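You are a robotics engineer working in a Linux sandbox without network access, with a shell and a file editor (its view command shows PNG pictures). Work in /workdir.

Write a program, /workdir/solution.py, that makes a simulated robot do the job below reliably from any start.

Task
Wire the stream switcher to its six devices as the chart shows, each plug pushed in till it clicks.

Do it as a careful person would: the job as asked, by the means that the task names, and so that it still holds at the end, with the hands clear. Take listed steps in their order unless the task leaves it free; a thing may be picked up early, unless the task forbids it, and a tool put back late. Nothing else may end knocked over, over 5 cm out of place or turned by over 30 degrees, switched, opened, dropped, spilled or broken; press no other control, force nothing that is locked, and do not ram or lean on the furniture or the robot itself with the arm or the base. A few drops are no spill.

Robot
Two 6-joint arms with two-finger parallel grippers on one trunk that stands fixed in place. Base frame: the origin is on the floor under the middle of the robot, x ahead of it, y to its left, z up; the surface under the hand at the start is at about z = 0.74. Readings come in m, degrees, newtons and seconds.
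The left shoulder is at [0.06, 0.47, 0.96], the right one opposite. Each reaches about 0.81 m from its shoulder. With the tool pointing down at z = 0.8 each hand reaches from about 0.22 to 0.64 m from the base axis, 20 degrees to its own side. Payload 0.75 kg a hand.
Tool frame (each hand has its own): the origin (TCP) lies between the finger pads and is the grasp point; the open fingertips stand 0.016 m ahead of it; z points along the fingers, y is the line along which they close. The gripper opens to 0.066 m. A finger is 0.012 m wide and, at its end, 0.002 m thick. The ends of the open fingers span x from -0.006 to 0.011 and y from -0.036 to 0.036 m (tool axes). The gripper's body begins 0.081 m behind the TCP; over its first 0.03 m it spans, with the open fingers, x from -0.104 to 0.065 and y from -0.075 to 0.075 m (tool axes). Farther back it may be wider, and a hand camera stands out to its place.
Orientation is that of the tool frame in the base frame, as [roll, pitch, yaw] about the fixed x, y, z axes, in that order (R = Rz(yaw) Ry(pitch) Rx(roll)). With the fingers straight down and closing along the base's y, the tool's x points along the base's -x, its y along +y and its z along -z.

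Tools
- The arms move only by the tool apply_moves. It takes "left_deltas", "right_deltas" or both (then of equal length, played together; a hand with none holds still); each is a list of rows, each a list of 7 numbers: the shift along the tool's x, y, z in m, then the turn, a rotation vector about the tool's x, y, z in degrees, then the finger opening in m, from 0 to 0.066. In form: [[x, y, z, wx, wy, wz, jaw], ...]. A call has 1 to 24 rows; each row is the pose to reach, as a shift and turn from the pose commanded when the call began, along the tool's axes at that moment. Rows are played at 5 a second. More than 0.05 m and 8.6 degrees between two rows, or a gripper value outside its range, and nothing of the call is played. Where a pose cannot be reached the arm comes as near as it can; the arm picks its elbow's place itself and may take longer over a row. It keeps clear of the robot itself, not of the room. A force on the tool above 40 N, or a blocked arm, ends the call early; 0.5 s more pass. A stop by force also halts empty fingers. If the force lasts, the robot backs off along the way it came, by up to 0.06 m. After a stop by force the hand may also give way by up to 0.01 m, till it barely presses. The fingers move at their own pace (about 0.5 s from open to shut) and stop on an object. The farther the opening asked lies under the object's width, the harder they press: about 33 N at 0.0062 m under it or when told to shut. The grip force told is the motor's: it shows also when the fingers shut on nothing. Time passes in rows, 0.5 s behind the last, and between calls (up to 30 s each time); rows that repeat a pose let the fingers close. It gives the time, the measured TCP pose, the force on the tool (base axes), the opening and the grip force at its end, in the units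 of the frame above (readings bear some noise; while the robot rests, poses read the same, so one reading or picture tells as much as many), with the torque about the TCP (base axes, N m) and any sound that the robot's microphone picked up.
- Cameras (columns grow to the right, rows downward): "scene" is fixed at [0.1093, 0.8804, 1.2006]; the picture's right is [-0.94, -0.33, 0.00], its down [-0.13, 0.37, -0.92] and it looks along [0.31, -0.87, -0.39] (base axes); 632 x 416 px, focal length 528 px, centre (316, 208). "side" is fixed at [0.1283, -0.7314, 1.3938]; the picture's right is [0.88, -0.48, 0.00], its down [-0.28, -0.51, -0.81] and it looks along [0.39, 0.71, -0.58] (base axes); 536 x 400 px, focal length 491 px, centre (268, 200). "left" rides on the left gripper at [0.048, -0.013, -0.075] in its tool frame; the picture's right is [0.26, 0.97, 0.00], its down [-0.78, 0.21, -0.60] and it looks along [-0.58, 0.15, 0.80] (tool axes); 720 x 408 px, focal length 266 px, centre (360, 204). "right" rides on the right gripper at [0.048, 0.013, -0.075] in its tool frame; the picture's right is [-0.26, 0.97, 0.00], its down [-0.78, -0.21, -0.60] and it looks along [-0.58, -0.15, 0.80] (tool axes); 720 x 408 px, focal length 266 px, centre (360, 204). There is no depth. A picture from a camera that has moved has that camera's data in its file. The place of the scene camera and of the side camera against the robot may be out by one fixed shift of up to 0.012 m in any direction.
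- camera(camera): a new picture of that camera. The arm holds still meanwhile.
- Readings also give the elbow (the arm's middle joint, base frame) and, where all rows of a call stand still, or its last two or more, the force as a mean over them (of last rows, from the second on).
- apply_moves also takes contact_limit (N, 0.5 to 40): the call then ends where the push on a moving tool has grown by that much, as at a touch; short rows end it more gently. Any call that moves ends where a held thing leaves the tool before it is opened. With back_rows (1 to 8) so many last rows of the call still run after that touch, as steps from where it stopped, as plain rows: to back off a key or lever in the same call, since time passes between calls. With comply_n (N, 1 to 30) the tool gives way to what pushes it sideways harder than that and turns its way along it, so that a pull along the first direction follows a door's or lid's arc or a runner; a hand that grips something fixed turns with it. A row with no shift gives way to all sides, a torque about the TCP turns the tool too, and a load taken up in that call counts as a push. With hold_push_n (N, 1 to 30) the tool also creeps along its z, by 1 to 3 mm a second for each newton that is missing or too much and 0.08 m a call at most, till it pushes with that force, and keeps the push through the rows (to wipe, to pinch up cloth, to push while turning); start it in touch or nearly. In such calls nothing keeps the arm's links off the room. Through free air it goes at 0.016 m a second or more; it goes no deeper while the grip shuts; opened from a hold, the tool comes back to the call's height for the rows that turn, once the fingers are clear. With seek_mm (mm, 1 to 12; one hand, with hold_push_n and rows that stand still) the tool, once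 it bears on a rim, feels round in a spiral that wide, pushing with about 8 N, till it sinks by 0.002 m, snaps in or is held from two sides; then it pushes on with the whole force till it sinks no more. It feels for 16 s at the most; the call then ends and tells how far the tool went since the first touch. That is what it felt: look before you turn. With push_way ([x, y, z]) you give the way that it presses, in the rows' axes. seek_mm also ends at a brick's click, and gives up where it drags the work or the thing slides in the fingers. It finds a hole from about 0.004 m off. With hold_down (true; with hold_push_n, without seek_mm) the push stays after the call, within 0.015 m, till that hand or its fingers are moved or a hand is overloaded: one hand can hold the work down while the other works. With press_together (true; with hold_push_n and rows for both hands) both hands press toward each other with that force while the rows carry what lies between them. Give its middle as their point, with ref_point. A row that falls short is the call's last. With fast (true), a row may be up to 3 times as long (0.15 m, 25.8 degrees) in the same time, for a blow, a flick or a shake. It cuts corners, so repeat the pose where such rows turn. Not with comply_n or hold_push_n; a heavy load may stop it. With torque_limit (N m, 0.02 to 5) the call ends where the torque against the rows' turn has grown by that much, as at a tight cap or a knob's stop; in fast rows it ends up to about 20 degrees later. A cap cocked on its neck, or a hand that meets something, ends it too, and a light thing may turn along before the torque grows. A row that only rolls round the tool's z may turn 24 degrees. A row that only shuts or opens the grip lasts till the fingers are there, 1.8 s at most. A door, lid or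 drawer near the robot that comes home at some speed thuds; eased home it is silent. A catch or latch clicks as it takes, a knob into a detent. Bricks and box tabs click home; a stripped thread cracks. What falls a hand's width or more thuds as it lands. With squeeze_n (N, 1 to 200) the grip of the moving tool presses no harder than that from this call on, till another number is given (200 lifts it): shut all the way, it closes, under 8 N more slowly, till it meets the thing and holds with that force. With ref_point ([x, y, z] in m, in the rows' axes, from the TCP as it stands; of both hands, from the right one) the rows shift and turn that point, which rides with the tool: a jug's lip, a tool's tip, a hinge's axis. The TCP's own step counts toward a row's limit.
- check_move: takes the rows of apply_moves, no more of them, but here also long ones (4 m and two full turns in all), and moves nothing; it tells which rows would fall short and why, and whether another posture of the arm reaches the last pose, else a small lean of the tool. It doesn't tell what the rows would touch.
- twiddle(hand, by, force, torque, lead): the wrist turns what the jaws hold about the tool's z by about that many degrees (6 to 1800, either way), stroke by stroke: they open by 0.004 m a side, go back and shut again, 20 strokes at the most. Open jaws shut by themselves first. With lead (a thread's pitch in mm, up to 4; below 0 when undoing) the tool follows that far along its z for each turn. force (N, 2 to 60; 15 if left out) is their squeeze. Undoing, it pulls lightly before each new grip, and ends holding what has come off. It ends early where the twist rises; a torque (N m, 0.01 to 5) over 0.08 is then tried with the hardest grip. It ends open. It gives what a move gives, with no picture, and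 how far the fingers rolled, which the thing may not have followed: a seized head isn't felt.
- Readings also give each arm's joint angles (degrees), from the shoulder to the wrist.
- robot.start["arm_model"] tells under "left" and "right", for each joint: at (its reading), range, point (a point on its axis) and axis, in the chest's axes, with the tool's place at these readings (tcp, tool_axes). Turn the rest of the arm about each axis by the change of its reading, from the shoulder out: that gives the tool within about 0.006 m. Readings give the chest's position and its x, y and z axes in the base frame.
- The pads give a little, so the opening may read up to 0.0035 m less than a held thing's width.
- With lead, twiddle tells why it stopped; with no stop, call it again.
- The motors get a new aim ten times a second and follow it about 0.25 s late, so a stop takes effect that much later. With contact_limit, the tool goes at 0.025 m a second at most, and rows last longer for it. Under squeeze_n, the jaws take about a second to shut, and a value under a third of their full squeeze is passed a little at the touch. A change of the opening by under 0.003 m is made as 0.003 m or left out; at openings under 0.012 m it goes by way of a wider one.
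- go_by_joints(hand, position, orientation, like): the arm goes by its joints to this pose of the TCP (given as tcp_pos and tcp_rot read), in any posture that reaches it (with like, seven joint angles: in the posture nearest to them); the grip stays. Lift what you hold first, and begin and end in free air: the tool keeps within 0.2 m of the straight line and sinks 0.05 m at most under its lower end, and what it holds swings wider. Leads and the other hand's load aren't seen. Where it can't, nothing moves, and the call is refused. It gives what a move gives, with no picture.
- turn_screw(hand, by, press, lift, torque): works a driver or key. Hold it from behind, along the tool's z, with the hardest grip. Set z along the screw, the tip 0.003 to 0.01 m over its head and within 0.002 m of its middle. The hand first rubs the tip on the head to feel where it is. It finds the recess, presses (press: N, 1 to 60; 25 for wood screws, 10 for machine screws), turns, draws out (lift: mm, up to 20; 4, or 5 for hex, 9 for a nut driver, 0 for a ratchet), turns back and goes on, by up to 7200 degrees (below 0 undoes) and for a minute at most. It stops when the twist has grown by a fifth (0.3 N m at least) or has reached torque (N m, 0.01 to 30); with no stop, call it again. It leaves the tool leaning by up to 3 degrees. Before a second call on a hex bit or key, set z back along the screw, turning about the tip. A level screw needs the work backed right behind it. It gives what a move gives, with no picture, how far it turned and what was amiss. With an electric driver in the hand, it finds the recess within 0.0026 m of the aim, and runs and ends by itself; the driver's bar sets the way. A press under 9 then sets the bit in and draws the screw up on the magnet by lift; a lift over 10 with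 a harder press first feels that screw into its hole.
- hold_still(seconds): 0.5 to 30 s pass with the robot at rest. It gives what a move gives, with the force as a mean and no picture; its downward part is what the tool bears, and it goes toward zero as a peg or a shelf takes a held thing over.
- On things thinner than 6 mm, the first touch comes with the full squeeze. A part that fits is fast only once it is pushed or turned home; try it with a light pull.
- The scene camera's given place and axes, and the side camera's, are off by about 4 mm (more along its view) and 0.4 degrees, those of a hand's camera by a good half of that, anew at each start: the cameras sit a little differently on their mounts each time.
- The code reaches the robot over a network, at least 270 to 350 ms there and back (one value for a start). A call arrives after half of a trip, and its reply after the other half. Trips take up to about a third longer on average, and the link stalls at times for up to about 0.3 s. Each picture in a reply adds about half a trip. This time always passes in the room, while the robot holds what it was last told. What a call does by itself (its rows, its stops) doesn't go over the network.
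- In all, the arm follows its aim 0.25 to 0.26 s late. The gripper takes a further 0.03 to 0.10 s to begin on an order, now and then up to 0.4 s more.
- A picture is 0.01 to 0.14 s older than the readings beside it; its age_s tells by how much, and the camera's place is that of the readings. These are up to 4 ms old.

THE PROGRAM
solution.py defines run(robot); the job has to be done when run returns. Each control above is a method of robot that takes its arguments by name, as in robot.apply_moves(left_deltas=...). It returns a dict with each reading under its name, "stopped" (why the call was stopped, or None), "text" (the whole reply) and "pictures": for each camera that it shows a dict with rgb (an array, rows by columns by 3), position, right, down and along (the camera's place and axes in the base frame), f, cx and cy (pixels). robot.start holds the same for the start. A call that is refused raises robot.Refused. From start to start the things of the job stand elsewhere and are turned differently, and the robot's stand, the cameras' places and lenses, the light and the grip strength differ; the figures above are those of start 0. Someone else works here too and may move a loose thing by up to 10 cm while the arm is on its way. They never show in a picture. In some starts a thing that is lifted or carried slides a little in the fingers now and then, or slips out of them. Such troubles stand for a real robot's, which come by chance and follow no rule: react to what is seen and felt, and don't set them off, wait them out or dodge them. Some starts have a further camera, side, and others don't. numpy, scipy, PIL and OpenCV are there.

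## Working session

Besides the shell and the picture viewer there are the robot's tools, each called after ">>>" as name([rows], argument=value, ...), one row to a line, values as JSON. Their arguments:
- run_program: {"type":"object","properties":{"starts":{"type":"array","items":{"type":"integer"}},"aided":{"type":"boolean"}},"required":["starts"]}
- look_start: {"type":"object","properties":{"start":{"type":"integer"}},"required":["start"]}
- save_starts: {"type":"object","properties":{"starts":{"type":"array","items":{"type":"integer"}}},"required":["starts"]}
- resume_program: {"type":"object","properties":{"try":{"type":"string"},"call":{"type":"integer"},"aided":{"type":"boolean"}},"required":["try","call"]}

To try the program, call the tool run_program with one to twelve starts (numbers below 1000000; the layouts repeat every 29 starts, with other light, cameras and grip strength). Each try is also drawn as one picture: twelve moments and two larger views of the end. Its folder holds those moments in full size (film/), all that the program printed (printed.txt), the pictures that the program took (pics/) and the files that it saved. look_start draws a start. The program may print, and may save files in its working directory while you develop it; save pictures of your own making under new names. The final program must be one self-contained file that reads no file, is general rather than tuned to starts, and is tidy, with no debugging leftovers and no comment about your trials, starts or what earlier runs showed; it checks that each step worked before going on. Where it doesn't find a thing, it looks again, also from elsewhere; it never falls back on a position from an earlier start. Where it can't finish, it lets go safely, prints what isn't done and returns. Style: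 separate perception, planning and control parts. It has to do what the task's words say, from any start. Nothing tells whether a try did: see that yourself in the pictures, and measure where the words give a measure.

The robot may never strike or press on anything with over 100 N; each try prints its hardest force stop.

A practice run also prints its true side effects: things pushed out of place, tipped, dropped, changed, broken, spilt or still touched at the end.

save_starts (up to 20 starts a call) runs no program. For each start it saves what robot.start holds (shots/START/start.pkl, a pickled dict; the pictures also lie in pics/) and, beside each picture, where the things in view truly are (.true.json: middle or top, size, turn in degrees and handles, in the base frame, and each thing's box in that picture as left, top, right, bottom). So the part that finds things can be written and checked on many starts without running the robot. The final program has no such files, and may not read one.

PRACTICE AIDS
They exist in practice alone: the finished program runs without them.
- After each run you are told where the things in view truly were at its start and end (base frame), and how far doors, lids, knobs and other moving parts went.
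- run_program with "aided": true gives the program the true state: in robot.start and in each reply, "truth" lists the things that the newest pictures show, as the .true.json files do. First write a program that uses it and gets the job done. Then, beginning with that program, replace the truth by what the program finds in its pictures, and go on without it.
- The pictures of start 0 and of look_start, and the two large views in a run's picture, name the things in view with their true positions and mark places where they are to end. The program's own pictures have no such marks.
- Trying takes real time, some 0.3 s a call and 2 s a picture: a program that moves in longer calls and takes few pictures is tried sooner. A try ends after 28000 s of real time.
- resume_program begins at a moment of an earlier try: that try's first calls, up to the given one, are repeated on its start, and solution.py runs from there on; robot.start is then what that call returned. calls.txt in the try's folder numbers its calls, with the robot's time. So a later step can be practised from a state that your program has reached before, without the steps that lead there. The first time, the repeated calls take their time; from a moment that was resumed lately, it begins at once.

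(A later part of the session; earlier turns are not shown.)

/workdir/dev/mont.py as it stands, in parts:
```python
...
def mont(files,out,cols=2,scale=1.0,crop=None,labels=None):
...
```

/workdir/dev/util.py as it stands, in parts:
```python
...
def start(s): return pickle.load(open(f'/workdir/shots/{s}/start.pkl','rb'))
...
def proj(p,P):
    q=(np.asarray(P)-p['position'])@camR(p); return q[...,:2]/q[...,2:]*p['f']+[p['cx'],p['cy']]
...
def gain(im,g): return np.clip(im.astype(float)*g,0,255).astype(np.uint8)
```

```bash
cd /workdir; cat dev/xc.py dev/x4.py dev/hooks.py dev/mk.sh dev/lib.py dev/show.py dev/mont.py dev/util.py
```

```text
def tool_at(x, y, z, lean, heading=0):
    return level((x, y, z), heading * DEG) @ leaning(lean * DEG)

def survey_all(rig, hands=HANDS):
    S = rig.survey
    for h in HANDS:
        a = rig.arms[h]; a.anchor(tool_at(0.30, SIDE[h] * 0.33, 0.98, 0))
        s = a.look(); dbg('fingers', S.fit_fingers(s))
    for h in hands:
        a = rig.arms[h]; k = SIDE[h]
        for v in ((0.46, 0.1, 0.9, 20, 0), (0.46, 0.2, 0.9, 20, 0), (0.46, 0.32, 0.9, 15, 0), (0.46, 0.22, 0.86, 30, -15), (0.46, 0.12, 0.85, 38, 10)):
            a.move(tool_at(v[0], k * v[1], v[2], v[3], k * v[4]), jaw=0.0); s = a.look()
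            if h not in S.locked: dbg('lock', S.lock(s))
            if S.known: S.discover(s, [b for b in BOXES if b not in S.known])
        yield h
        a.move(tool_at(0.30, k * 0.33, 0.98, 0))


PINCH = np.array([3.5, 0, 11]) * MM
def fmt(T): return f"{(T[:3,3]*1e3).round(1)} {np.degrees(Rotation.from_matrix(T[:3,:3]).as_euler('xyz')).round(1)}"
def grip_in_plug(colour, lean):
    R = leaning(lean); low = place(R, [8.4 * MM, 0, 16.5 * MM]); pin = place(R, PINCH)
    return frame((-0.018 - pin[0], 0, -CHART[colour].body[2] * MM / 2 + 1.5 * MM - low[2])) @ R

def see_plugs(rig, h):
    S = rig.survey; a = rig.arms[h]; k = SIDE[h]; plugs = []
    for v in ((0.40, 0.08, 0.93, 0, 0), (0.40, 0.22, 0.93, 0, 0), (0.40, 0.38, 0.93, 0, 0)):
        a.move(tool_at(v[0], k * v[1], v[2], v[3], k * v[4]), jaw=0.066); s = a.look(); cam = S.camera(s); plan = Plan(s, cam)
        for c in CHART:
            for sc, p in find_plugs(s, cam, plan, c):
                if p.share > 0.75 and p.seen > 0.8 and abs(heading_of(p.pose)) < 1 and p.pose[0, 3] < S.part('switcher')[0] and all(length(p.pose[:3, 3] - q.pose[:3, 3]) > 0.025 for q in plugs): plugs.append(p)
    dbg(h, [(p.colour, p.pose[:2, 3].round(3).tolist()) for p in plugs]); return plugs

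def flat(p): return level((*p.pose[:2, 3], TABLE + CHART[p.colour].body[2] * MM / 2), heading_of(p.pose))
def pick(rig, h, p, lean):
    S = rig.survey; a = rig.arms[h]; c = p.colour; G = grip_in_plug(c, lean); w = CHART[c].body[1] * MM
    a.move(raised(flat(p) @ G @ frame((0, 0, -0.05)), 0.01), jaw=w + 0.02)
    s = a.look(); p = fit_plug(s, S.camera(s), c, flat(p), LYING); dbg('hover', s.n, fmt(p.pose), p.share, p.seen)
    a.move(flat(p) @ G @ frame((0, 0, -0.012)), pace=0.015)
    s = a.look(); p = fit_plug(s, S.camera(s), c, flat(p), LYING); dbg('low', s.n, fmt(p.pose), p.share, p.seen)
    dbg('settle', a.settle(flat(p) @ G, PINCH, 1.2 * MM), fmt(inverse(flat(p) @ G) @ a.pose))
    a.grip(0.0)
    s = a.look(); g = inverse(S.tool_in(s)) @ flat(p); q = fit_plug(s, S.mount(h), c, g, HELD * [1, 3, 0.4, 1, 0.4, 2]); dbg('shut', s.n, 'guess', fmt(g), 'fit', fmt(q.pose), q.share, q.seen, a.opening)
    a.held = q
    a.move(raised(a.pose, 0.035), pace=0.015); check(rig, h, 'lift')
def check(rig, h, tag):
    S = rig.survey; a = rig.arms[h]
    s = a.look(); q = fit_plug(s, S.mount(h), a.held.colour, a.held.pose, HELD, (6, 4, 3, 2)); d = inverse(a.held.pose) @ q.pose
    dbg(tag, s.n, 'moved in hand', fmt(d), round(q.share, 2), round(q.seen, 2), {k[:3]: round(v, 2) for k, v in s.fits.items()}); a.held = q
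def rel(rig, h, box):
    a = rig.arms[h]; c = a.held.colour
    return fmt(inverse(rig.survey.socket(box, c)) @ a.pose @ a.held.pose @ frame((CHART[c].tip[0] * MM, 0, 0)))
def line_up(rig, h, box, gap=0.005):
    S = rig.survey; a = rig.arms[h]; c = a.held.colour; T = CHART[c].tip[0] * MM
    goal = lambda d: S.socket(box, c) @ frame((-T - d, 0, 0)) @ inverse(a.held.pose)
    a.move(raised(goal(0.035), 0.025)); check(rig, h, 'carried')
    a.move(goal(0.014), pace=0.012); check(rig, h, 'near'); dbg(' rel', rel(rig, h, box))
    for k in range(2):
        ok = a.settle(goal(gap), place(a.held.pose, [T, 0, 0]), 0.8 * MM); dbg(' settle', ok, rel(rig, h, box)); check(rig, h, 'lined'); dbg(' rel', rel(rig, h, box))
STIFF = np.array([75, 130, 220, 78, 37, 10.])
def tip_frame(a): return a.held.pose @ frame((CHART[a.held.colour].tip[0] * MM, 0, 0))
def offset(rig, h, box):
    a = rig.arms[h]; return untwist(inverse(rig.survey.socket(box, a.held.colour)) @ a.pose @ tip_frame(a))
def aim_for(rig, h, box, depth, force=0, bias=np.zeros(6), back=False):
    a = rig.arms[h]; S = rig.survey; sock = S.socket(box, a.held.colour)
    at = lambda d: S.joints_for(h, sock @ frame((d, 0, 0)) @ twist(bias) @ inverse(tip_frame(a)), a.joints)[0]
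    q = at(depth); way = (q - at(depth - 0.01)) * (-1 if back else 1)
    pose, J = a.chain.jacobian(q); f = sock[:3, 0] * force
    tau = J.T @ np.r_[f, np.cross(pose[:3, :3] @ a.held.pose[:3, 3], f)]
    return a.chain.forward(q + a.sag(q) + a.FRICTION * np.tanh(way / (0.15 * DEG)) + tau / STIFF)
def show(rig, h, box, tag, loose=(0.002, 0.0007, 0.01)):
    S = rig.survey; a = rig.arms[h]
    S.estimate = S.loosened(box, loose); s = a.look()
    q = fit_plug(s, S.mount(h), a.held.colour, a.held.pose, HELD * 0.3, (4, 3, 2)); a.held = q; o = offset(rig, h, box)
    _LOG[-1]['held'] = q.pose; _LOG[-1]['colour'] = q.colour; _LOG[-1]['box'] = box; _LOG[-1]['tag'] = tag
    dbg('   ', tag, s.n, (o[:3] * 1e3).round(1), np.degrees(o[3:]).round(1), 'box', (S.part(box) * [1e3, 1e3, 57.3]).round(1), round(s.fits.get(box, 0), 2), 'held', fmt(q.pose), round(q.share, 2))
    return o
def peck(rig, h, box, bias, depth=0.004):
    a = rig.arms[h]
    back = aim_for(rig, h, box, -0.011, back=True); near = aim_for(rig, h, box, -0.003, bias=bias)
    a.play(between(a.aim, back, 0.006) + between(back, near, 0.004) + [near])
    o = show(rig, h, box, 'near', (0.0003, 0.0003, 0.002))
    bias = bias - 0.7 * o * [0, 1, 1, 0.5, 0.5, 0.5]
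    a.play(between(a.aim, aim_for(rig, h, box, depth, bias=bias), 0.001))
    return bias, show(rig, h, box, 'peck')
def push(rig, h, box, bias):
    a = rig.arms[h]; F = 0; o = offset(rig, h, box); x = a.pose[0, 3]
    for k in range(45):
        if a.play(between(a.aim, aim_for(rig, h, box, o[0] + 0.0025, F, bias), 0.003)): a.aim = a.read_pose; break
        o = show(rig, h, box, f'push {F}')
        if 'click' in rig.reply['text'] or F >= 26: break
        F += 2 if a.pose[0, 3] - x < 0.0012 else 0; x = a.pose[0, 3]
    dbg(rig.reply['text'].split('chest axes')[1][55:])
    a.play(between(a.aim, aim_for(rig, h, box, o[0], 0, bias), 0.01)); show(rig, h, box, 'eased')
def run(robot):
    rig = Rig(robot); S = rig.survey
    for h in survey_all(rig): pass
    for h, jobs in (('left', (('yellow', 'switcher', 28, min), ('purple', 'mic', 25, max))), ('right', (('blue', 'speaker', 25, max), ('green', 'switcher', 28, max)))):
        a = rig.arms[h]
        for c, box, lean, sel in jobs:
            plugs = [p for p in see_plugs(rig, h) if p.colour == c]
            if not plugs: continue
            p = sel(plugs, key=lambda p: p.pose[1, 3]); dbg('=====', c, box)
            pick(rig, h, p, lean * DEG)
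            a.move(raised(S.socket(box, c) @ frame((-0.03, 0, 0)) @ inverse(tip_frame(a)), 0.02)); check(rig, h, 'carried')
            bias = np.zeros(6)
            for k in range(10):
                bias, o = peck(rig, h, box, bias)
                if o[0] > 0.0025 and k > 2: push(rig, h, box, bias); break
            a.held = None; a.grip(CHART[c].body[1] * MM + 0.01); a.look()
            a.move(raised(a.pose, 0.06), pace=0.02); a.look()
        a.anchor(tool_at(0.30, SIDE[h] * 0.33, 0.98, 0))


# ---- dev hooks
import pickle as _pk, traceback as _tb
_LOG = []; _N = [0]; VERB = [False]
np.set_printoptions(precision=4, suppress=True, linewidth=200)
_DBG = open('dbg.txt', 'w')
def dbg(*a): print(*a, file=_DBG, flush=True)
_call = Rig.call
def _lcall(self, control, **a):
    _N[0] += 1
    r = _call(self, control, **a)
    extra = [l for l in r['text'].split('\n') if not l.startswith(('left_', 'right_', 'chest', 'time', 'left joints allow', 'right joints allow', 'stops so far', 'stopped in'))]
    _LOG.append(dict(kind='call', n=_N[0], control=control, args=a, reply={k: v for k, v in r.items() if k not in ('pictures',)},
                     aim={h: x.aim for h, x in self.arms.items()}, pose={h: x.pose for h, x in self.arms.items()}))
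    if True:
        h = a.get('hand') or ('left' if 'left_deltas' in a else 'right')
        dbg(f"  #{_N[0]} t{r['time']} {h[0]} {(self.arms[h].pose[:3, 3]*1e3).round(1)} F{r[h+'_contact_force']} w{r[h+'_gripper_width']} {(r['stopped'] or '')[15:110]} {extra or ''}")
    return r
Rig.call = _lcall
_look = Arm.look
def _llook(self):
    _N[0] += 1
    before = Estimate(*[x.copy() for x in self.rig.survey.estimate])
    s = _look(self); S = self.rig.survey; s.n = _N[0]
    _LOG.append(dict(kind='look', n=_N[0], hand=s.hand, joints=s.joints, jaw=s.jaw, cam=S.camera(s), mount=S.mount(s.hand), tool=S.tool_in(s), fits=s.fits,
                     boxes={b: S.box(b) for b in S.known}, before=tuple(before), known=list(S.known)))
    return s
Arm.look = _llook
_run = run
def run(robot):
    try: _run(robot)
    except Exception: dbg(_tb.format_exc()); print("EXC", _tb.format_exc()[-500:])
    finally: _pk.dump(_LOG, open('log.pkl', 'wb'))
#!/bin/bash
cd /workdir; cat src/p*.py $1 dev/hooks.py > solution.py; python3 -m py_compile solution.py
import glob, pickle, sys, time, json
sys.path.insert(0,'/workdir/dev')
_src=''.join(open(f).read() for f in sorted(glob.glob('/workdir/src/p*.py')))
open('/tmp/_lib.py','w').write(_src)
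exec(compile(_src,'/tmp/_lib.py','exec'))
from util import start, runpics, gain
from mont import mont
np.set_printoptions(precision=4,suppress=True,linewidth=200)
def new_survey(st):
    chains={h:Chain(st,h) for h in HANDS}
    mounts={h:inverse(read_pose(st,h))@Sight(h,st['pictures'][h],None,0).read_pose for h in HANDS}
    return Survey(chains,mounts)
def old_sights(run):
    return [Sight(p['hand'],p,np.radians(p['q'])[[0,1,3,4,5,6]],p['jaw']) for p in runpics(run) if p['hand'] in HANDS]
def canvas(s,k=2,g=1.3):
    return cv2.resize(gain(s.rgb,g),None,fx=k,fy=k,interpolation=cv2.INTER_CUBIC)
def dots(im,px,c,k=2):
    for p in px:
        if abs(p).max()<3000: cv2.circle(im,tuple(int(v) for v in np.round((p*k-0.5)*16)),10,c,-1,cv2.LINE_AA,4)
def draw_boxes(im,S,s,k=2):
    w=inverse(S.camera(s))
    for b in S.known:
        for o,sg in box_outlines(s,b,w@S.box(b)): dots(im,o[1],(0,255,0),k)
def surveyed(run):
    """survey on an old run; returns survey and sights with .cam"""
    st=start(int(run.split('start')[1])); S=new_survey(st); P=old_sights(run)
    if len(P)>40:
        order=[21,45,4,5,3,2,1,0]+list(range(6,12))+[28,29,27,26,25,24]+list(range(30,36))
    else: order=range(len(P))
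    for h in HANDS:
        s=Sight(h,st['pictures'][h],np.radians(st[h+'_joint angles'])[[0,1,3,4,5,6]],st[h+'_gripper_width'])
        if len(P)<=40: S.begin(s); print('fingers',S.fit_fingers(s))
    out=[]
    for rep in range(2):
      for i in order:
        s=P[i]; S.begin(s)
        if i in(21,45) and len(P)>40:
            if not rep: S.fit_fingers(s)
            S.begin(s); sh={}
        elif s.hand not in S.locked:
            if not S.lock(s): continue
            sh={}
        else: sh=S.update(s)
        if S.known: S.discover(s,[b for b in BOXES if b not in S.known])
        s.cam=S.camera(s); s.tool=S.tool_in(s); s.sh=sh; s.mount=S.mount(s.hand)
        if rep: out.append(s)
    return S,out
def load_sv(run):
    L=pickle.load(open(f'/tmp/sv_{run}.pkl','rb')); out=[]
    for d in L[:-1]:
        s=Sight(d['hand'],dict(rgb=d['rgb'],f=266.,cx=360.,cy=204.,right=[1,0,0],down=[0,1,0],along=[0,0,1],position=[0,0,0]),None,d['jaw']); s.cam=d['cam']; s.hidden=d['hidden']; s.sh=d['sh']; out.append(s)
    return out,L[-1]
def draw_plug(im,s,colour,pose,k=2,c=(0,255,255)):
    for pc in plug_pieces(colour): dots(im,s.outline(pc,pose,3)[1],c,k)
from util import loadpic
def log(run):
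    L=pickle.load(open(f'/workdir/runs/{run}/log.pkl','rb'))
    F=sorted((f for f in glob.glob(f'/workdir/runs/{run}/pics/*.png') if not f.split('/')[-1].startswith('000_') and f.endswith(('left.png','right.png'))),key=lambda f:int(f.split('/')[-1].split('_')[0]))
    for e,f in zip([e for e in L if e['kind']=='look'],F): e['file']=f; assert e['hand'] in f
    return L
def sight_of(run,e):
    s=Sight(e['hand'],loadpic(e['file']),e['joints'],e['jaw'])
    s.cam=e['cam']; s.mount=e['mount']; s.tool=e['tool']; s.sh=e['fits']; s.n=e['n']; s.boxes=e['boxes']
    s.hidden=s.cover(finger_pieces(s.jaw),inverse(s.mount),3); return s
def sights(run,dz=0):
    P=[sight_of(run,e) for e in log(run) if e["kind"]=="look"]
    for s in P: s.cam=raised(s.cam,dz)
    return P
from lib import *
# show.py run n1,n2,.. [cols] : zoomed centre crops of looks
run=sys.argv[1]; ns=[int(x) for x in sys.argv[2].split(',')]; cols=int(sys.argv[3]) if len(sys.argv)>3 else 4; full=len(sys.argv)>4
ims=[];lb=[]
for e in log(run):
    if e['kind']=='look' and e['n'] in ns:
        s=sight_of(run,e); g=min(2.2,170/np.percentile(s.grey,85)); k=1 if full else 2; im=canvas(s,k,g)
        for c,T in e.get('plugs',[]): draw_plug(im,s,c,T,k)
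        if e.get('boxes'):
            for b,T in e['boxes'].items():
                for o,sg in box_outlines(s,b,inverse(s.cam)@T): dots(im,o[1][::2],(0,255,0),k)
        ims.append(im if full else im[100:560,530:910]); lb.append(str(e['n']))
mont(ims,'/workdir/view/a.png',cols,float(sys.argv[4]) if full else 1,labels=lb)
import sys
from PIL import Image, ImageDraw
def mont(files,out,cols=2,scale=1.0,crop=None,labels=None):
    ims=[Image.open(f).convert('RGB') if isinstance(f,str) else Image.fromarray(f) for f in files]
    if crop: ims=[i.crop(crop) for i in ims]
    ims=[i.resize((int(i.width*scale),int(i.height*scale)),Image.LANCZOS) for i in ims]
    w=max(i.width for i in ims);h=max(i.height for i in ims)
    rows=(len(ims)+cols-1)//cols
    M=Image.new('RGB',(w*cols,h*rows))
    for k,i in enumerate(ims):
        d=ImageDraw.Draw(i)
        l=labels[k] if labels else (files[k][-32:] if isinstance(files[k],str) else str(k))
        d.text((2,2),l,fill=(255,255,0))
        M.paste(i,((k%cols)*w,(k//cols)*h))
    M.save(out)
if __name__=='__main__':
    mont(sys.argv[4:],sys.argv[1],int(sys.argv[2]),float(sys.argv[3]))
import pickle, json, glob, numpy as np, cv2
from PIL import Image
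def start(s): return pickle.load(open(f'/workdir/shots/{s}/start.pkl','rb'))
def camR(p): 
    R=np.stack([p['right'],p['down'],p['along']],1); u,_,v=np.linalg.svd(R); return u@v
def proj(p,P):
    q=(np.asarray(P)-p['position'])@camR(p); return q[...,:2]/q[...,2:]*p['f']+[p['cx'],p['cy']]
def back(p,uv,z):
    uv=np.asarray(uv,float); d=np.concatenate([(uv-[p['cx'],p['cy']])/p['f'],np.ones(uv.shape[:-1]+(1,))],-1)@camR(p).T
    return p['position']+d*((z-p['position'][2])/d[...,2:])
def ortho(p,z,x0,x1,y0,y1,res):
    X,Y=np.meshgrid(np.arange(x1,x0,-res),np.arange(y1,y0,-res),indexing='ij')
    uv=proj(p,np.stack([X,Y,0*X+z],-1)).astype(np.float32)-0.5
    return cv2.remap(p['rgb'],uv[...,0],uv[...,1],cv2.INTER_CUBIC)
def loadpic(f):
    p={k:(np.array(v) if isinstance(v,list) else v) for k,v in json.load(open(f[:-4]+'.json')).items()}
    p['rgb']=np.array(Image.open(f).convert('RGB')); return p
def runpics(run):
    out=[]
    for e in pickle.load(open(f'/workdir/runs/{run}/log.pkl','rb')):
        if e[0]=='move': last=e[4]
        if e[0]=='pic':
            h=e[1]; p=dict(e[2]['pictures'][h]); p['hand']=h
            if h in('left','right'):
                p['q']=np.array(last[h+'_joint angles']); p['jaw']=last[h+'_gripper_width']; p['tcp']=np.array(last[h+'_tcp_pos']); p['rot']=last[h+'_tcp_rot']; p['force']=last[h+'_contact_force']
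            out.append(p)
    return out
def gain(im,g): return np.clip(im.astype(float)*g,0,255).astype(np.uint8)
```

View /workdir/start0/pics/000_scene.png

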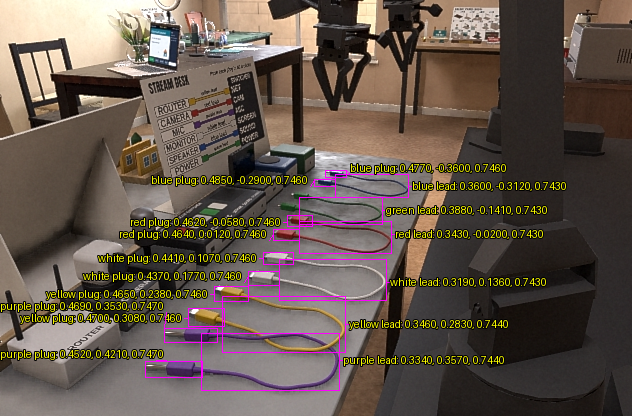

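```bash
cd /workdir; cut -c1-210 runs/013_start0/dbg.txt | sed -n 1,150p
```

```text
  #1 t1.9 l [298.6 328.6 975.3] F[5.3, -4.5, 1.6] w0.0659  
fingers True
  #3 t4.4 r [ 299.3 -328.7  974.8] F[5.0, 5.2, 0.5] w0.0659  
fingers True
  #5 t7.7 l [461.  101.1 903.4] F[-7.9, 8.9, -1.0] w0.0  
lock True
  #7 t10.1 l [461.2 199.1 900.4] F[8.1, -6.9, -1.5] w0.0  
  #9 t12.5 l [461.3 317.8 900.9] F[7.0, -3.7, -2.0] w0.0  
  #11 t14.7 l [461.8 219.4 861.9] F[1.8, -0.2, 4.0] w0.0  
  #13 t17.0 l [460.  119.7 851.8] F[-5.4, 7.3, 2.4] w0.0  
  #15 t20.5 l [299.  329.6 982.2] F[5.7, -4.8, 2.2] w0.0  
  #16 t23.3 r [ 460.7 -103.   900. ] F[-6.7, -9.2, 0.6] w0.0  
lock True
  #18 t25.7 r [ 461.1 -200.5  899.5] F[6.8, 6.4, -1.4] w0.0  
  #20 t28.1 r [ 458.4 -321.6  900.1] F[7.1, 4.8, -1.5] w0.0  
  #22 t30.6 r [ 463.2 -219.1  863.3] F[-0.2, -0.7, 2.6] w0.0  
  #24 t32.8 r [ 458.5 -119.7  851.4] F[-5.4, -7.3, 1.9] w0.0  
  #26 t36.2 r [ 299.6 -328.4  978. ] F[4.8, 4.6, 0.8] w0.0  
  #27 t38.9 l [398.8  79.  931.9] F[-7.8, 9.3, -2.6] w0.0658  
  #29 t42.1 l [402.7 219.8 928. ] F[8.3, -6.3, -0.3] w0.0658  
  #31 t45.3 l [400.  378.9 930.1] F[9.0, -3.2, 0.5] w0.0658  
left [('red', [0.479, -0.064]), ('purple', [0.468, 0.417]), ('purple', [0.484, 0.349]), ('white', [0.459, 0.172]), ('white', [0.462, 0.102]), ('green', [0.52, -0.192]), ('yellow', [0.486, 0.231]), ('yellow', [0
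===== yellow switcher
  #33 t48.6 l [444.1 232.6 815.5] F[-4.7, 4.3, 3.2] w0.0358  
hover 34 [486.  230.5 747. ] [-0.1  0.3 -5.2] 1.0 1.0
  #35 t51.0 l [460.4 228.6 771.8] F[-4.6, 3.3, 4.4] w0.0358  
low 36 [485.9 230.2 747. ] [-0.6 -0.1 -5.6] 1.0 1.0
  #37 t52.6 l [467.  231.7 761.4] F[-5.1, 3.4, 5.1] w0.0358  
  #38 t53.6 l [467.2 232.3 760. ] F[-4.9, 4.8, 2.9] w0.0358  
  #39 t54.6 l [464.7 233.  759. ] F[4.4, -2.4, -6.9] w0.0358  
  #40 t55.6 l [465.2 232.  760.5] F[8.1, -4.4, -5.6] w0.0358  
settle True [ 0.4 -0.2 -0.7] [-0.  -0.   0.3]
  #41 t56.8 l [465.4 231.5 761.6] F[6.6, -3.7, 0.6] w0.0149  
shut 42 guess [-10.4   0.7  22.6] [ 179.9  -28.3 -180. ] fit [-10.6  -0.5  21.3] [ 179.6  -28.1 -178.8] 1.0 0.6075949367088608 0.0149
  #43 t58.8 l [466.6 230.2 798.7] F[0.3, 0.9, -5.9] w0.0149  
lift 44 moved in hand [ 1.1  0.4 -0.5] [ 0.3 -0.9  0.4] 0.94 0.6 {'swi': 1.0, 'rou': 1.0, 'mic': 1.0}
  #45 t60.9 l [488.4 136.4 798.9] F[-7.1, 7.4, 2.3] w0.0149  
carried 46 moved in hand [-0.4 -0.1  0.1] [0.1 0.5 0.1] 1.0 0.59 {'swi': 1.0, 'rou': 1.0, 'cam': 0.97, 'mic': 1.0}
  #47 t64.2 l [517.8 135.9 778.5] F[-8.8, 6.8, 2.7] w0.0149  
    near 48 [-4.  -1.3  1.4] [-0.2  0.2  0.5] box [552.2  31.5  -1.1] 1.0 held [-10.8  -0.3  21.4] [-179.6  -27.9 -179.6] 1.0
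  #49 t67.2 l [522.1 136.4 777.6] F[-17.1, 11.0, 7.5] w0.0149  
    peck 50 [-0.2 -0.4  1. ] [0.4 0.1 0.5] box [552.2  31.2  -1.2] 1.0 held [-10.8  -0.2  21.1] [-179.4  -27.4 -180. ] 1.0
  #51 t70.3 l [519.  136.8 778.3] F[-9.4, 7.6, 2.7] w0.0147  
    near 52 [-3.  -0.7  1.3] [-0.1 -0.2  0.1] box [552.2  31.2  -1.2] 1.0 held [-10.8  -0.2  21.1] [-179.2  -27.6  179.8] 1.0
  #53 t73.3 l [522.  136.5 777.3] F[-14.9, 9.4, 5.7] w0.0147  
    peck 54 [ 0.1 -0.2  1.2] [0.3 0.1 0.4] box [552.   31.2  -1.2] 1.0 held [-10.8  -0.1  21. ] [-179.1  -27.4  179.7] 1.0
  #55 t76.6 l [519.5 138.  776.1] F[-10.5, 7.1, 2.6] w0.0147  
    near 56 [-2.7  0.6 -0.8] [ 0.   0.1 -0.1] box [552.1  31.1  -1.2] 1.0 held [-10.8  -0.1  20.9] [-179.1  -27.4  179.6] 1.0
  #57 t79.6 l [522.7 136.9 776.9] F[-15.6, 10.5, 7.3] w0.0147  
    peck 58 [ 0.3 -0.3  1. ] [ 0.2 -1.   0.2] box [552.1  31.2  -1.2] 1.0 held [-11.   -0.1  20.4] [-179.   -26.   179.5] 1.0
  #59 t82.8 l [520.1 138.2 777. ] F[-9.8, 6.7, 2.3] w0.0147  
    near 60 [-2.3  0.8  0.5] [-0.1 -0.3 -0.1] box [552.1  31.1  -1.2] 1.0 held [-11.   -0.1  20.5] [-179.   -25.8  179.5] 1.0
  #61 t85.5 l [522.6 136.7 778. ] F[-17.0, 10.6, 7.4] w0.0147  
    peck 62 [-0.3 -0.1  1.1] [0.1 0.5 0.2] box [552.2  31.   -1.2] 1.0 held [-11.   -0.1  20.4] [-179.1  -25.8  179.5] 1.0
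  #63 t88.7 l [519.2 135.7 776.9] F[-10.1, 7.2, 2.9] w0.0147  
    near 64 [-3.1 -2.   0.1] [-0.2 -0.1 -0.3] box [552.2  31.   -1.2] 1.0 held [-11.   -0.1  20.5] [-179.   -25.7  179.4] 1.0
  #65 t91.5 l [520.7 134.8 775. ] F[-13.3, 8.0, 3.1] w0.0147  
    peck 66 [-2.  -2.3 -1.5] [ 0.1  0.3 -0.6] box [552.1  30.9  -1.2] 0.99 held [-11.   -0.1  20.4] [-179.   -25.7  179.4] 1.0
  #67 t94.7 l [519.8 137.5 777.2] F[-9.9, 7.2, 2.6] w0.0147  
    near 68 [-2.7  0.3  0.5] [-0.2 -0.1  0.1] box [552.1  31.   -1.2] 1.0 held [-11.   -0.   20.5] [-179.   -25.7  179.4] 1.0
  #69 t97.5 l [523.4 137.1 777.2] F[-13.7, 8.9, 5.3] w0.0147  
    peck 70 [0.8 0.1 1. ] [ 0.1 -0.7  0.1] box [552.1  31.1  -1.2] 1.0 held [-11.2  -0.1  20.1] [-179.1  -24.5  179.4] 1.0
  #71 t100.7 l [519.8 138.1 775.6] F[-9.1, 6.9, 2.3] w0.0147  
    near 72 [-3.2  1.  -1.3] [ 0.   0.1 -0.1] box [552.1  31.   -1.2] 1.0 held [-11.3  -0.1  20.1] [-179.1  -24.3  179.5] 1.0
  #73 t103.6 l [523.1 136.8 777.7] F[-16.0, 9.4, 5.0] w0.0147  
    peck 74 [0.2 0.1 0.9] [0.3 0.2 0.1] box [552.1  31.   -1.2] 1.0 held [-11.3  -0.1  20. ] [-179.2  -24.1  179.4] 1.0
  #75 t106.8 l [518.8 137.2 777.7] F[-10.1, 5.9, 2.8] w0.0147  
    near 76 [-4.  -0.   1.2] [-0.  -0.2 -0.2] box [552.1  31.   -1.2] 1.0 held [-11.3  -0.1  20.1] [-179.3  -24.   179.4] 1.0
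  #77 t109.6 l [523.4 136.1 777.8] F[-17.4, 11.1, 7.2] w0.0147  
    peck 78 [ 0.3 -0.5  1. ] [0.3 0.5 0.5] box [552.2  31.1  -1.2] 1.0 held [-11.3  -0.1  20. ] [-179.3  -23.9  179.4] 1.0
  #79 t112.7 l [519.9 136.4 777.1] F[-8.6, 6.7, 3.8] w0.0147  
    near 80 [-2.8 -0.9  0.2] [-0.1  0.  -0. ] box [552.1  31.1  -1.2] 1.0 held [-11.3  -0.1  20.1] [-179.4  -23.9  179.4] 1.0
  #81 t115.5 l [522.8 136.5 777.2] F[-13.9, 8.9, 4.2] w0.0147  
    peck 82 [-0.4 -0.3  0.9] [ 0.2 -0.7  0. ] box [552.2  31.   -1.2] 1.0 held [-11.4  -0.1  19.6] [-179.3  -22.8  179.3] 1.0
  #83 t118.7 l [520.4 137.2 776.1] F[-9.4, 6.6, 2.0] w0.0147  
    near 84 [-2.6  0.1 -0.7] [ 0.2 -0.   0.1] box [552.2  31.   -1.2] 1.0 held [-11.5  -0.1  19.7] [-179.3  -22.6  179.4] 1.0
  #85 t121.4 l [523.4 136.2 777.2] F[-14.2, 8.8, 6.9] w0.0147  
    peck 86 [-0.  -0.4  0.9] [ 0.6 -0.1  0.2] box [552.2  31.   -1.2] 1.0 held [-11.6  -0.1  19.4] [-179.3  -22.   179.4] 1.0
  #87 t123.2 l [527.7 137.3 777.7] F[-6.3, 3.6, 2.0] w0.0258  
  #89 t125.4 l [528.2 138.8 835.5] F[-1.5, 0.8, -4.8] w0.0258  
  #91 t127.9 l [398.8  77.5 921.4] F[-0.5, 1.2, -4.8] w0.0658  
  #93 t131.0 l [401.1 218.7 931.2] F[7.2, -5.1, 0.5] w0.0658  
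  #95 t134.2 l [400.5 379.9 931.3] F[7.6, -2.2, -0.7] w0.0658  
left [('yellow', [0.536, 0.137]), ('red', [0.479, -0.064]), ('purple', [0.468, 0.418]), ('purple', [0.481, 0.347]), ('white', [0.46, 0.172]), ('white', [0.462, 0.102]), ('yellow', [0.502, 0.312]), ('red', [0.48
===== purple mic
  #97 t136.9 l [430.4 403.5 816.6] F[1.8, 0.1, 3.0] w0.0338  
hover 98 [469.3 418.  746.5] [ 0.4  1.5 18.4] 1.0 1.0
  #99 t139.1 l [447.8 406.7 771.4] F[-5.6, 1.8, 4.7] w0.0338  
low 100 [470.  417.8 746.6] [-1.3 -1.  18. ] 0.9146341463414634 1.0
  #101 t140.6 l [454.6 410.  761.1] F[-4.7, 0.2, 5.3] w0.0338  
  #102 t141.6 l [454.3 413.  760.5] F[4.2, -1.2, -5.9] w0.0338  
  #103 t142.6 l [450.2 412.1 759.8] F[6.4, -2.0, -5.2] w0.0338  
  #104 t143.6 l [452.3 412.1 760.1] F[-5.9, 1.9, 3.5] w0.0338  
settle True [-0.8  0.   0.3] [ 0.1 -0.  -0.2]
  #105 t144.8 l [452.7 412.1 760. ] F[-4.4, 2.4, 4.0] w0.0128  
shut 106 guess [-10.6  -0.1  19. ] [-179.9  -25.1 -179.9] fit [-10.4   0.2  19.1] [-179.1  -24.5  179.3] 0.8125 0.575 0.0128
  #107 t146.8 l [455.1 411.8 795.6] F[-1.9, 1.5, -6.4] w0.0128  
lift 108 moved in hand [ 0.6  0.2 -0.4] [ 1.2 -0.1  0.2] 0.85 0.56 {'cam': 0.98}
  #109 t149.5 l [482.1 217.5 799.7] F[-6.8, 5.4, 1.0] w0.0128  
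carried 110 moved in hand [ 1.4  0.1 -0.5] [-1.  -2.7  0. ] 0.86 0.56 {'swi': 1.0}
  #111 t152.7 l [508.7 217.4 780.1] F[-9.1, 5.1, 2.0] w0.0128  
    near 112 [-2.9 -1.4  2.2] [-0.4  1.1 -0.1] box [559.2 220.    1.4] 0 held [-11.1   0.5  19.9] [-179.2  -22.7  179. ] 0.82
  #113 t156.0 l [514.1 218.9 777.4] F[-12.3, 6.7, 6.3] w0.0128  
    peck 114 [ 2.  -0.3  0.3] [-0.3  1.1 -0.1] box [559.  220.1   1.4] 1.0 held [-10.5   0.4  19.1] [-179.6  -23.7  179.3] 0.83
  #115 t159.2 l [509.5 218.4 776.6] F[-6.3, 3.2, 2.2] w0.0128  
    near 116 [-2.2 -0.3  0.4] [ 0.   0.4 -0.2] box [559.  220.1   1.4] 1.0 held [-10.2   0.2  18.6] [-179.7  -24.5  179.3] 0.81
  #117 t162.1 l [513.3 219.  775.2] F[-10.0, 3.8, 7.3] w0.0128  
    peck 118 [ 0.8  0.4 -0.8] [0.1 0.7 0.1] box [559.  220.    1.4] 0 held [-10.    0.1  18.3] [-179.9  -25.   179.4] 0.91
  #119 t165.3 l [510.3 219.9 774.2] F[-7.4, 4.6, 2.5] w0.0128  
    near 120 [-2.4  0.8 -0.9] [-0.3  0.3  0.3] box [559.1 220.1   1.3] 1.0 held [-9.7  0.1 18. ] [-180.   -25.7  179.5] 0.94
  #121 t168.3 l [513.6 218.8 774.5] F[-15.4, 7.6, 6.2] w0.0128  
    peck 122 [ 1.1  0.1 -0.4] [ 0.1 -0.   0.2] box [559.1 220.1   1.3] 0 held [-9.7  0.  17.9] [179.8 -25.8 179.5] 0.96
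  #123 t171.5 l [510.4 218.7 774.7] F[-9.2, 4.4, 2.9] w0.0128  
    near 124 [-2.1 -0.6  0. ] [-0.2 -0.5 -0.2] box [559.1 220.1   1.3] 1.0 held [-9.7  0.  17.9] [179.6 -26.1 179.5] 0.98
  #125 t174.2 l [516.4 219.  775.2] F[-8.5, 5.4, 2.4] w0.0128  
    peck 126 [ 4.5 -0.   0.9] [ 0.3 -0.8  0.1] box [559.  220.1   1.3] 0 held [-9.8 -0.  18.1] [179.4 -25.8 179.7] 0.96
  #127 t175.8 l [518.9 219.  775.5] F[-7.7, 3.2, 2.7] w0.0128  
    push 0 128 [ 6.5 -0.1  0.8] [ 0.3 -0.5 -0. ] box [559.  220.1   1.3] 0 held [-9.8 -0.  18.1] [179.5 -25.7 179.7] 0.94
  #129 t177.3 l [520.5 218.9 775.1] F[-9.1, 4.7, 3.1] w0.0128  
    push 0 130 [ 8.4 -0.3  0.4] [ 0.5 -0.2  0.1] box [559.  220.1   1.3] 0 held [-9.7 -0.  18. ] [179.7 -26.  179.6] 0.96
  #131 t179.0 l [521.4 218.4 775.2] F[-10.6, 5.7, 5.8] w0.0128  
    push 0 132 [ 8.4 -0.6  0.4] [0.4 0.  0.2] box [559.  220.1   1.3] 0 held [-9.5 -0.  17.7] [179.5 -26.1 179.7] 1.0
  #133 t180.8 l [522.2 218.3 774.9] F[-14.5, 6.1, 4.3] w0.0128  
    push 2 134 [ 9.7 -0.6  0.3] [ 0.6 -0.2  0.2] box [559.  220.1   1.3] 0 held [-9.6 -0.  17.8] [179.7 -26.1 179.6] 0.96
  #135 t182.6 l [523.9 217.8 775. ] F[-14.4, 3.9, 4.1] w0.0128  
    push 4 136 [11.4 -1.3  0.6] [ 0.2 -0.3 -0.1] box [559.  220.1   1.3] 0 held [-9.6 -0.  17.8] [179.9 -26.1 179.5] 0.96
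  #137 t184.2 l [524.4 217.9 775.2] F[-12.9, 5.4, 2.9] w0.0128  
    push 4 138 [11.9 -1.4  0.7] [ 0.  -0.5  0. ] box [559.  220.1   1.3] 0 held [-9.6 -0.  17.9] [179.9 -25.9 179.6] 0.96
  #139 t186.0 l [531.4 221.7 776. ] F[-11.6, 4.7, 0.2] w0.0128  
    push 6 140 [19.3  2.1  1.9] [-0.  -1.   0.1] box [559.  220.2   1.3] 0.21 held [-9.8 -0.  18. ] [179.8 -25.7 179.6] 0.96
  #141 t188.0 l [534.6 220.4 775.4] F[-17.8, 6.5, 1.4] w0.0128  
    push 6 142 [22.3  1.1  0.5] [-0.2 -0.4  0.4] box [559.  220.2   1.3] 0.11 held [-9.7 -0.  18. ] [179.9 -25.8 179.6] 0.96
  #143 t189.9 l [535.6 220.4 774.9] F[-22.1, 8.4, 5.2] w0.0128  
    push 6 144 [23.4  1.5  0.6] [ 0.1 -0.4  0.6] box [559.  220.2   1.3] 0.17 held [-9.8  0.  18.1] [180.  -25.6 179.5] 0.91
  #145 t191.7 l [539.8 221.5 775.3] F[-18.4, 5.3, 3.0] w0.0128  
    push 8 146 [27.6  2.   0.3] [-0.2 -0.4  0.3] box [559.  220.1   1.3] 0.2 held [-9.8  0.1 18.1] [180.  -25.7 179.5] 0.94
  #147 t193.5 l [541.1 221.5 775.4] F[-25.6, 9.6, 4.2] w0.0128  
    push 8 148 [28.8  2.   0.5] [-0.1 -0.3  0.5] box [559.  220.1   1.3] 0.2 held [-9.9  0.1 18.2] [-180.   -25.6  179.5] 0.91
  #149 t195.3 l [541.5 221.2 775.4] F[-30.5, 10.7, 3.6] w0.0128  
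    push 10 150 [29.   1.8  0.6] [-0.2 -0.   0.3] box [559.  220.1   1.3] 0.26 held [-9.7  0.1 18.1] [179.9 -25.8 179.5] 0.96
  #151 t197.4 l [541.1 222.2 776. ] F[-3.2, 1.8, 2.2] w0.0128 2 (left hand): the force on the tool passed its limit at 40 N (the readings are from after the  
, 0.0, 1.0]]
stops so far: 1, the hardest at 40 N
stopped in row 2 (left hand): the force on the tool passed its limit at 40 N (the readings are from after the stop); the commanded pose is now the measured one
  #152 t198.8 l [540.8 221.8 776. ] F[-9.2, 5.3, -0.4] w0.0128  
    eased 153 [28.9  2.1  0.5] [0.3 0.  0.2] box [559.  220.1   1.3] 0.21 held [-9.8  0.1 18.2] [179.9 -25.8 179.8] 0.86
  #154 t200.6 l [545.4 218.5 778.7] F[-3.7, 2.6, -0.3] w0.0238  
  #156 t202.8 l [549.4 215.7 848.7] F[-1.3, 0.8, -5.1] w0.0238  
  #158 t205.2 l [300.7 328.1 975.5] F[5.7, -4.5, 1.4] w0.0238  
  #159 t208.0 r [399.6 -81.3 929. ] F[-8.0, -10.4, -1.8] w0.0659  
```

```bash
cd /workdir; ls shots | tr '\n' ' '; ls shots/0 shots/0/pics; python3 -c "
import json
d=json.load(open('shots/0/pics/000_scene.true.json'))
for t in (d if isinstance(d,list) else d.get('things',d)): print(t)
" | cut -c1-260
```

```text
0 1 10 11 12 13 14 15 16 17 18 19 2 20 21 22 23 24 25 26 27 28 3 4 5 6 7 8 9 shots/0:
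pics
start.pkl

shots/0/pics:
000_left.json
000_left.png
000_left.true.json
000_right.json
000_right.png
000_right.true.json
000_scene.json
000_scene.png
000_scene.true.json
000_side.json
000_side.png
000_side.true.json
{'name': 'yellow lead', 'centre': [0.346, 0.283, 0.744], 'corners': [[0.286, 0.322, 0.746], [0.28, 0.258, 0.744], [0.437, 0.241, 0.747], [0.442, 0.31, 0.746]], 'top_z': 0.747, 'box': [222, 296, 345, 352]}
{'name': 'yellow plug', 'centre': [0.47, 0.308, 0.746], 'size': [0.016, 0.013, 0.057], 'yaw': -94.0, 'tilt': 90, 'foot_top_z': [0.74, 0.753], 'box': [188, 308, 224, 326]}
{'name': 'yellow plug', 'centre': [0.465, 0.238, 0.746], 'size': [0.016, 0.013, 0.057], 'yaw': -94.0, 'tilt': 90, 'foot_top_z': [0.74, 0.753], 'box': [214, 286, 248, 301]}
{'name': 'red lead', 'centre': [0.343, -0.02, 0.743], 'corners': [[0.286, 0.02, 0.742], [0.277, -0.048, 0.742], [0.436, -0.057, 0.746], [0.438, 0.013, 0.746]], 'top_z': 0.746, 'box': [299, 221, 391, 253]}
{'name': 'red plug', 'centre': [0.464, 0.012, 0.746], 'size': [0.02, 0.012, 0.053], 'yaw': -92.0, 'tilt': 90, 'foot_top_z': [0.74, 0.752], 'box': [273, 229, 299, 240]}
{'name': 'red plug', 'centre': [0.462, -0.058, 0.746], 'size': [0.02, 0.012, 0.053], 'yaw': -92.0, 'tilt': 90, 'foot_top_z': [0.74, 0.752], 'box': [287, 215, 312, 226]}
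{'name': 'purple lead', 'centre': [0.334, 0.357, 0.744], 'corners': [[0.417, 0.413, 0.747], [0.265, 0.376, 0.742], [0.279, 0.313, 0.742], [0.434, 0.345, 0.748]], 'top_z': 0.748, 'box': [201, 333, 339, 390]}
{'name': 'purple plug', 'centre': [0.452, 0.421, 0.747], 'size': [0.014, 0.014, 0.074], 'yaw': -76.0, 'tilt': 90, 'foot_top_z': [0.74, 0.754], 'box': [145, 361, 202, 377]}
{'name': 'purple plug', 'centre': [0.469, 0.353, 0.747], 'size': [0.014, 0.014, 0.074], 'yaw': -77.0, 'tilt': 88, 'foot_top_z': [0.739, 0.755], 'box': [164, 328, 217, 342]}
{'name': 'white lead', 'centre': [0.319, 0.136, 0.743], 'corners': [[0.411, 0.176, 0.746], [0.264, 0.173, 0.742], [0.259, 0.098, 0.742], [0.415, 0.106, 0.746]], 'top_z': 0.746, 'box': [279, 259, 386, 300]}
{'name': 'white plug', 'centre': [0.437, 0.177, 0.746], 'size': [0.02, 0.012, 0.053], 'yaw': -87.0, 'tilt': 90, 'foot_top_z': [0.74, 0.752], 'box': [248, 271, 279, 285]}
{'name': 'white plug', 'centre': [0.441, 0.107, 0.746], 'size': [0.02, 0.012, 0.053], 'yaw': -87.0, 'tilt': 90, 'foot_top_z': [0.74, 0.752], 'box': [263, 252, 293, 264]}
{'name': 'blue lead', 'centre': [0.36, -0.312, 0.743], 'corners': [[0.307, -0.268, 0.742], [0.307, -0.349, 0.742], [0.45, -0.357, 0.746], [0.457, -0.287, 0.746]], 'top_z': 0.746, 'box': [335, 174, 408, 197]}
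{'name': 'blue plug', 'centre': [0.485, -0.29, 0.746], 'size': [0.012, 0.012, 0.058], 'yaw': -96.0, 'tilt': 90, 'foot_top_z': [0.74, 0.752], 'box': [314, 179, 335, 186]}
{'name': 'blue plug', 'centre': [0.477, -0.36, 0.746], 'size': [0.012, 0.012, 0.058], 'yaw': -96.0, 'tilt': 90, 'foot_top_z': [0.74, 0.752], 'box': [325, 170, 346, 177]}
{'name': 'green lead', 'centre': [0.388, -0.141, 0.743], 'corners': [[0.337, -0.098, 0.742], [0.324, -0.172, 0.742], [0.479, -0.182, 0.746], [0.484, -0.112, 0.746]], 'top_z': 0.746, 'box': [299, 197, 382, 224]}
```

```bash
cd /workdir/dev; cat > /tmp/m1.py <<'E'
import sys; sys.path.insert(0,'/workdir/dev')
from util import *; from mont import mont
ims=[]
for s in range(29):
    p=start(s)['pictures']['scene']; im=p['rgb']; 
    uv=proj(p,[0.72,0.04,0.95]); 
    im=gain(im,min(2.5,200/np.percentile(im,90)))
    ims.append(im[50:270,110:340])
mont(ims,'/workdir/view/a.png',8,1.0,labels=[str(i) for i in range(29)])
E
python3 /tmp/m1.py; ls /workdir/runs/013_start0 | head -20
```

```text
calls.txt
dbg.txt
film
film.png
log.pkl
pics
printed.txt
solution.py
```

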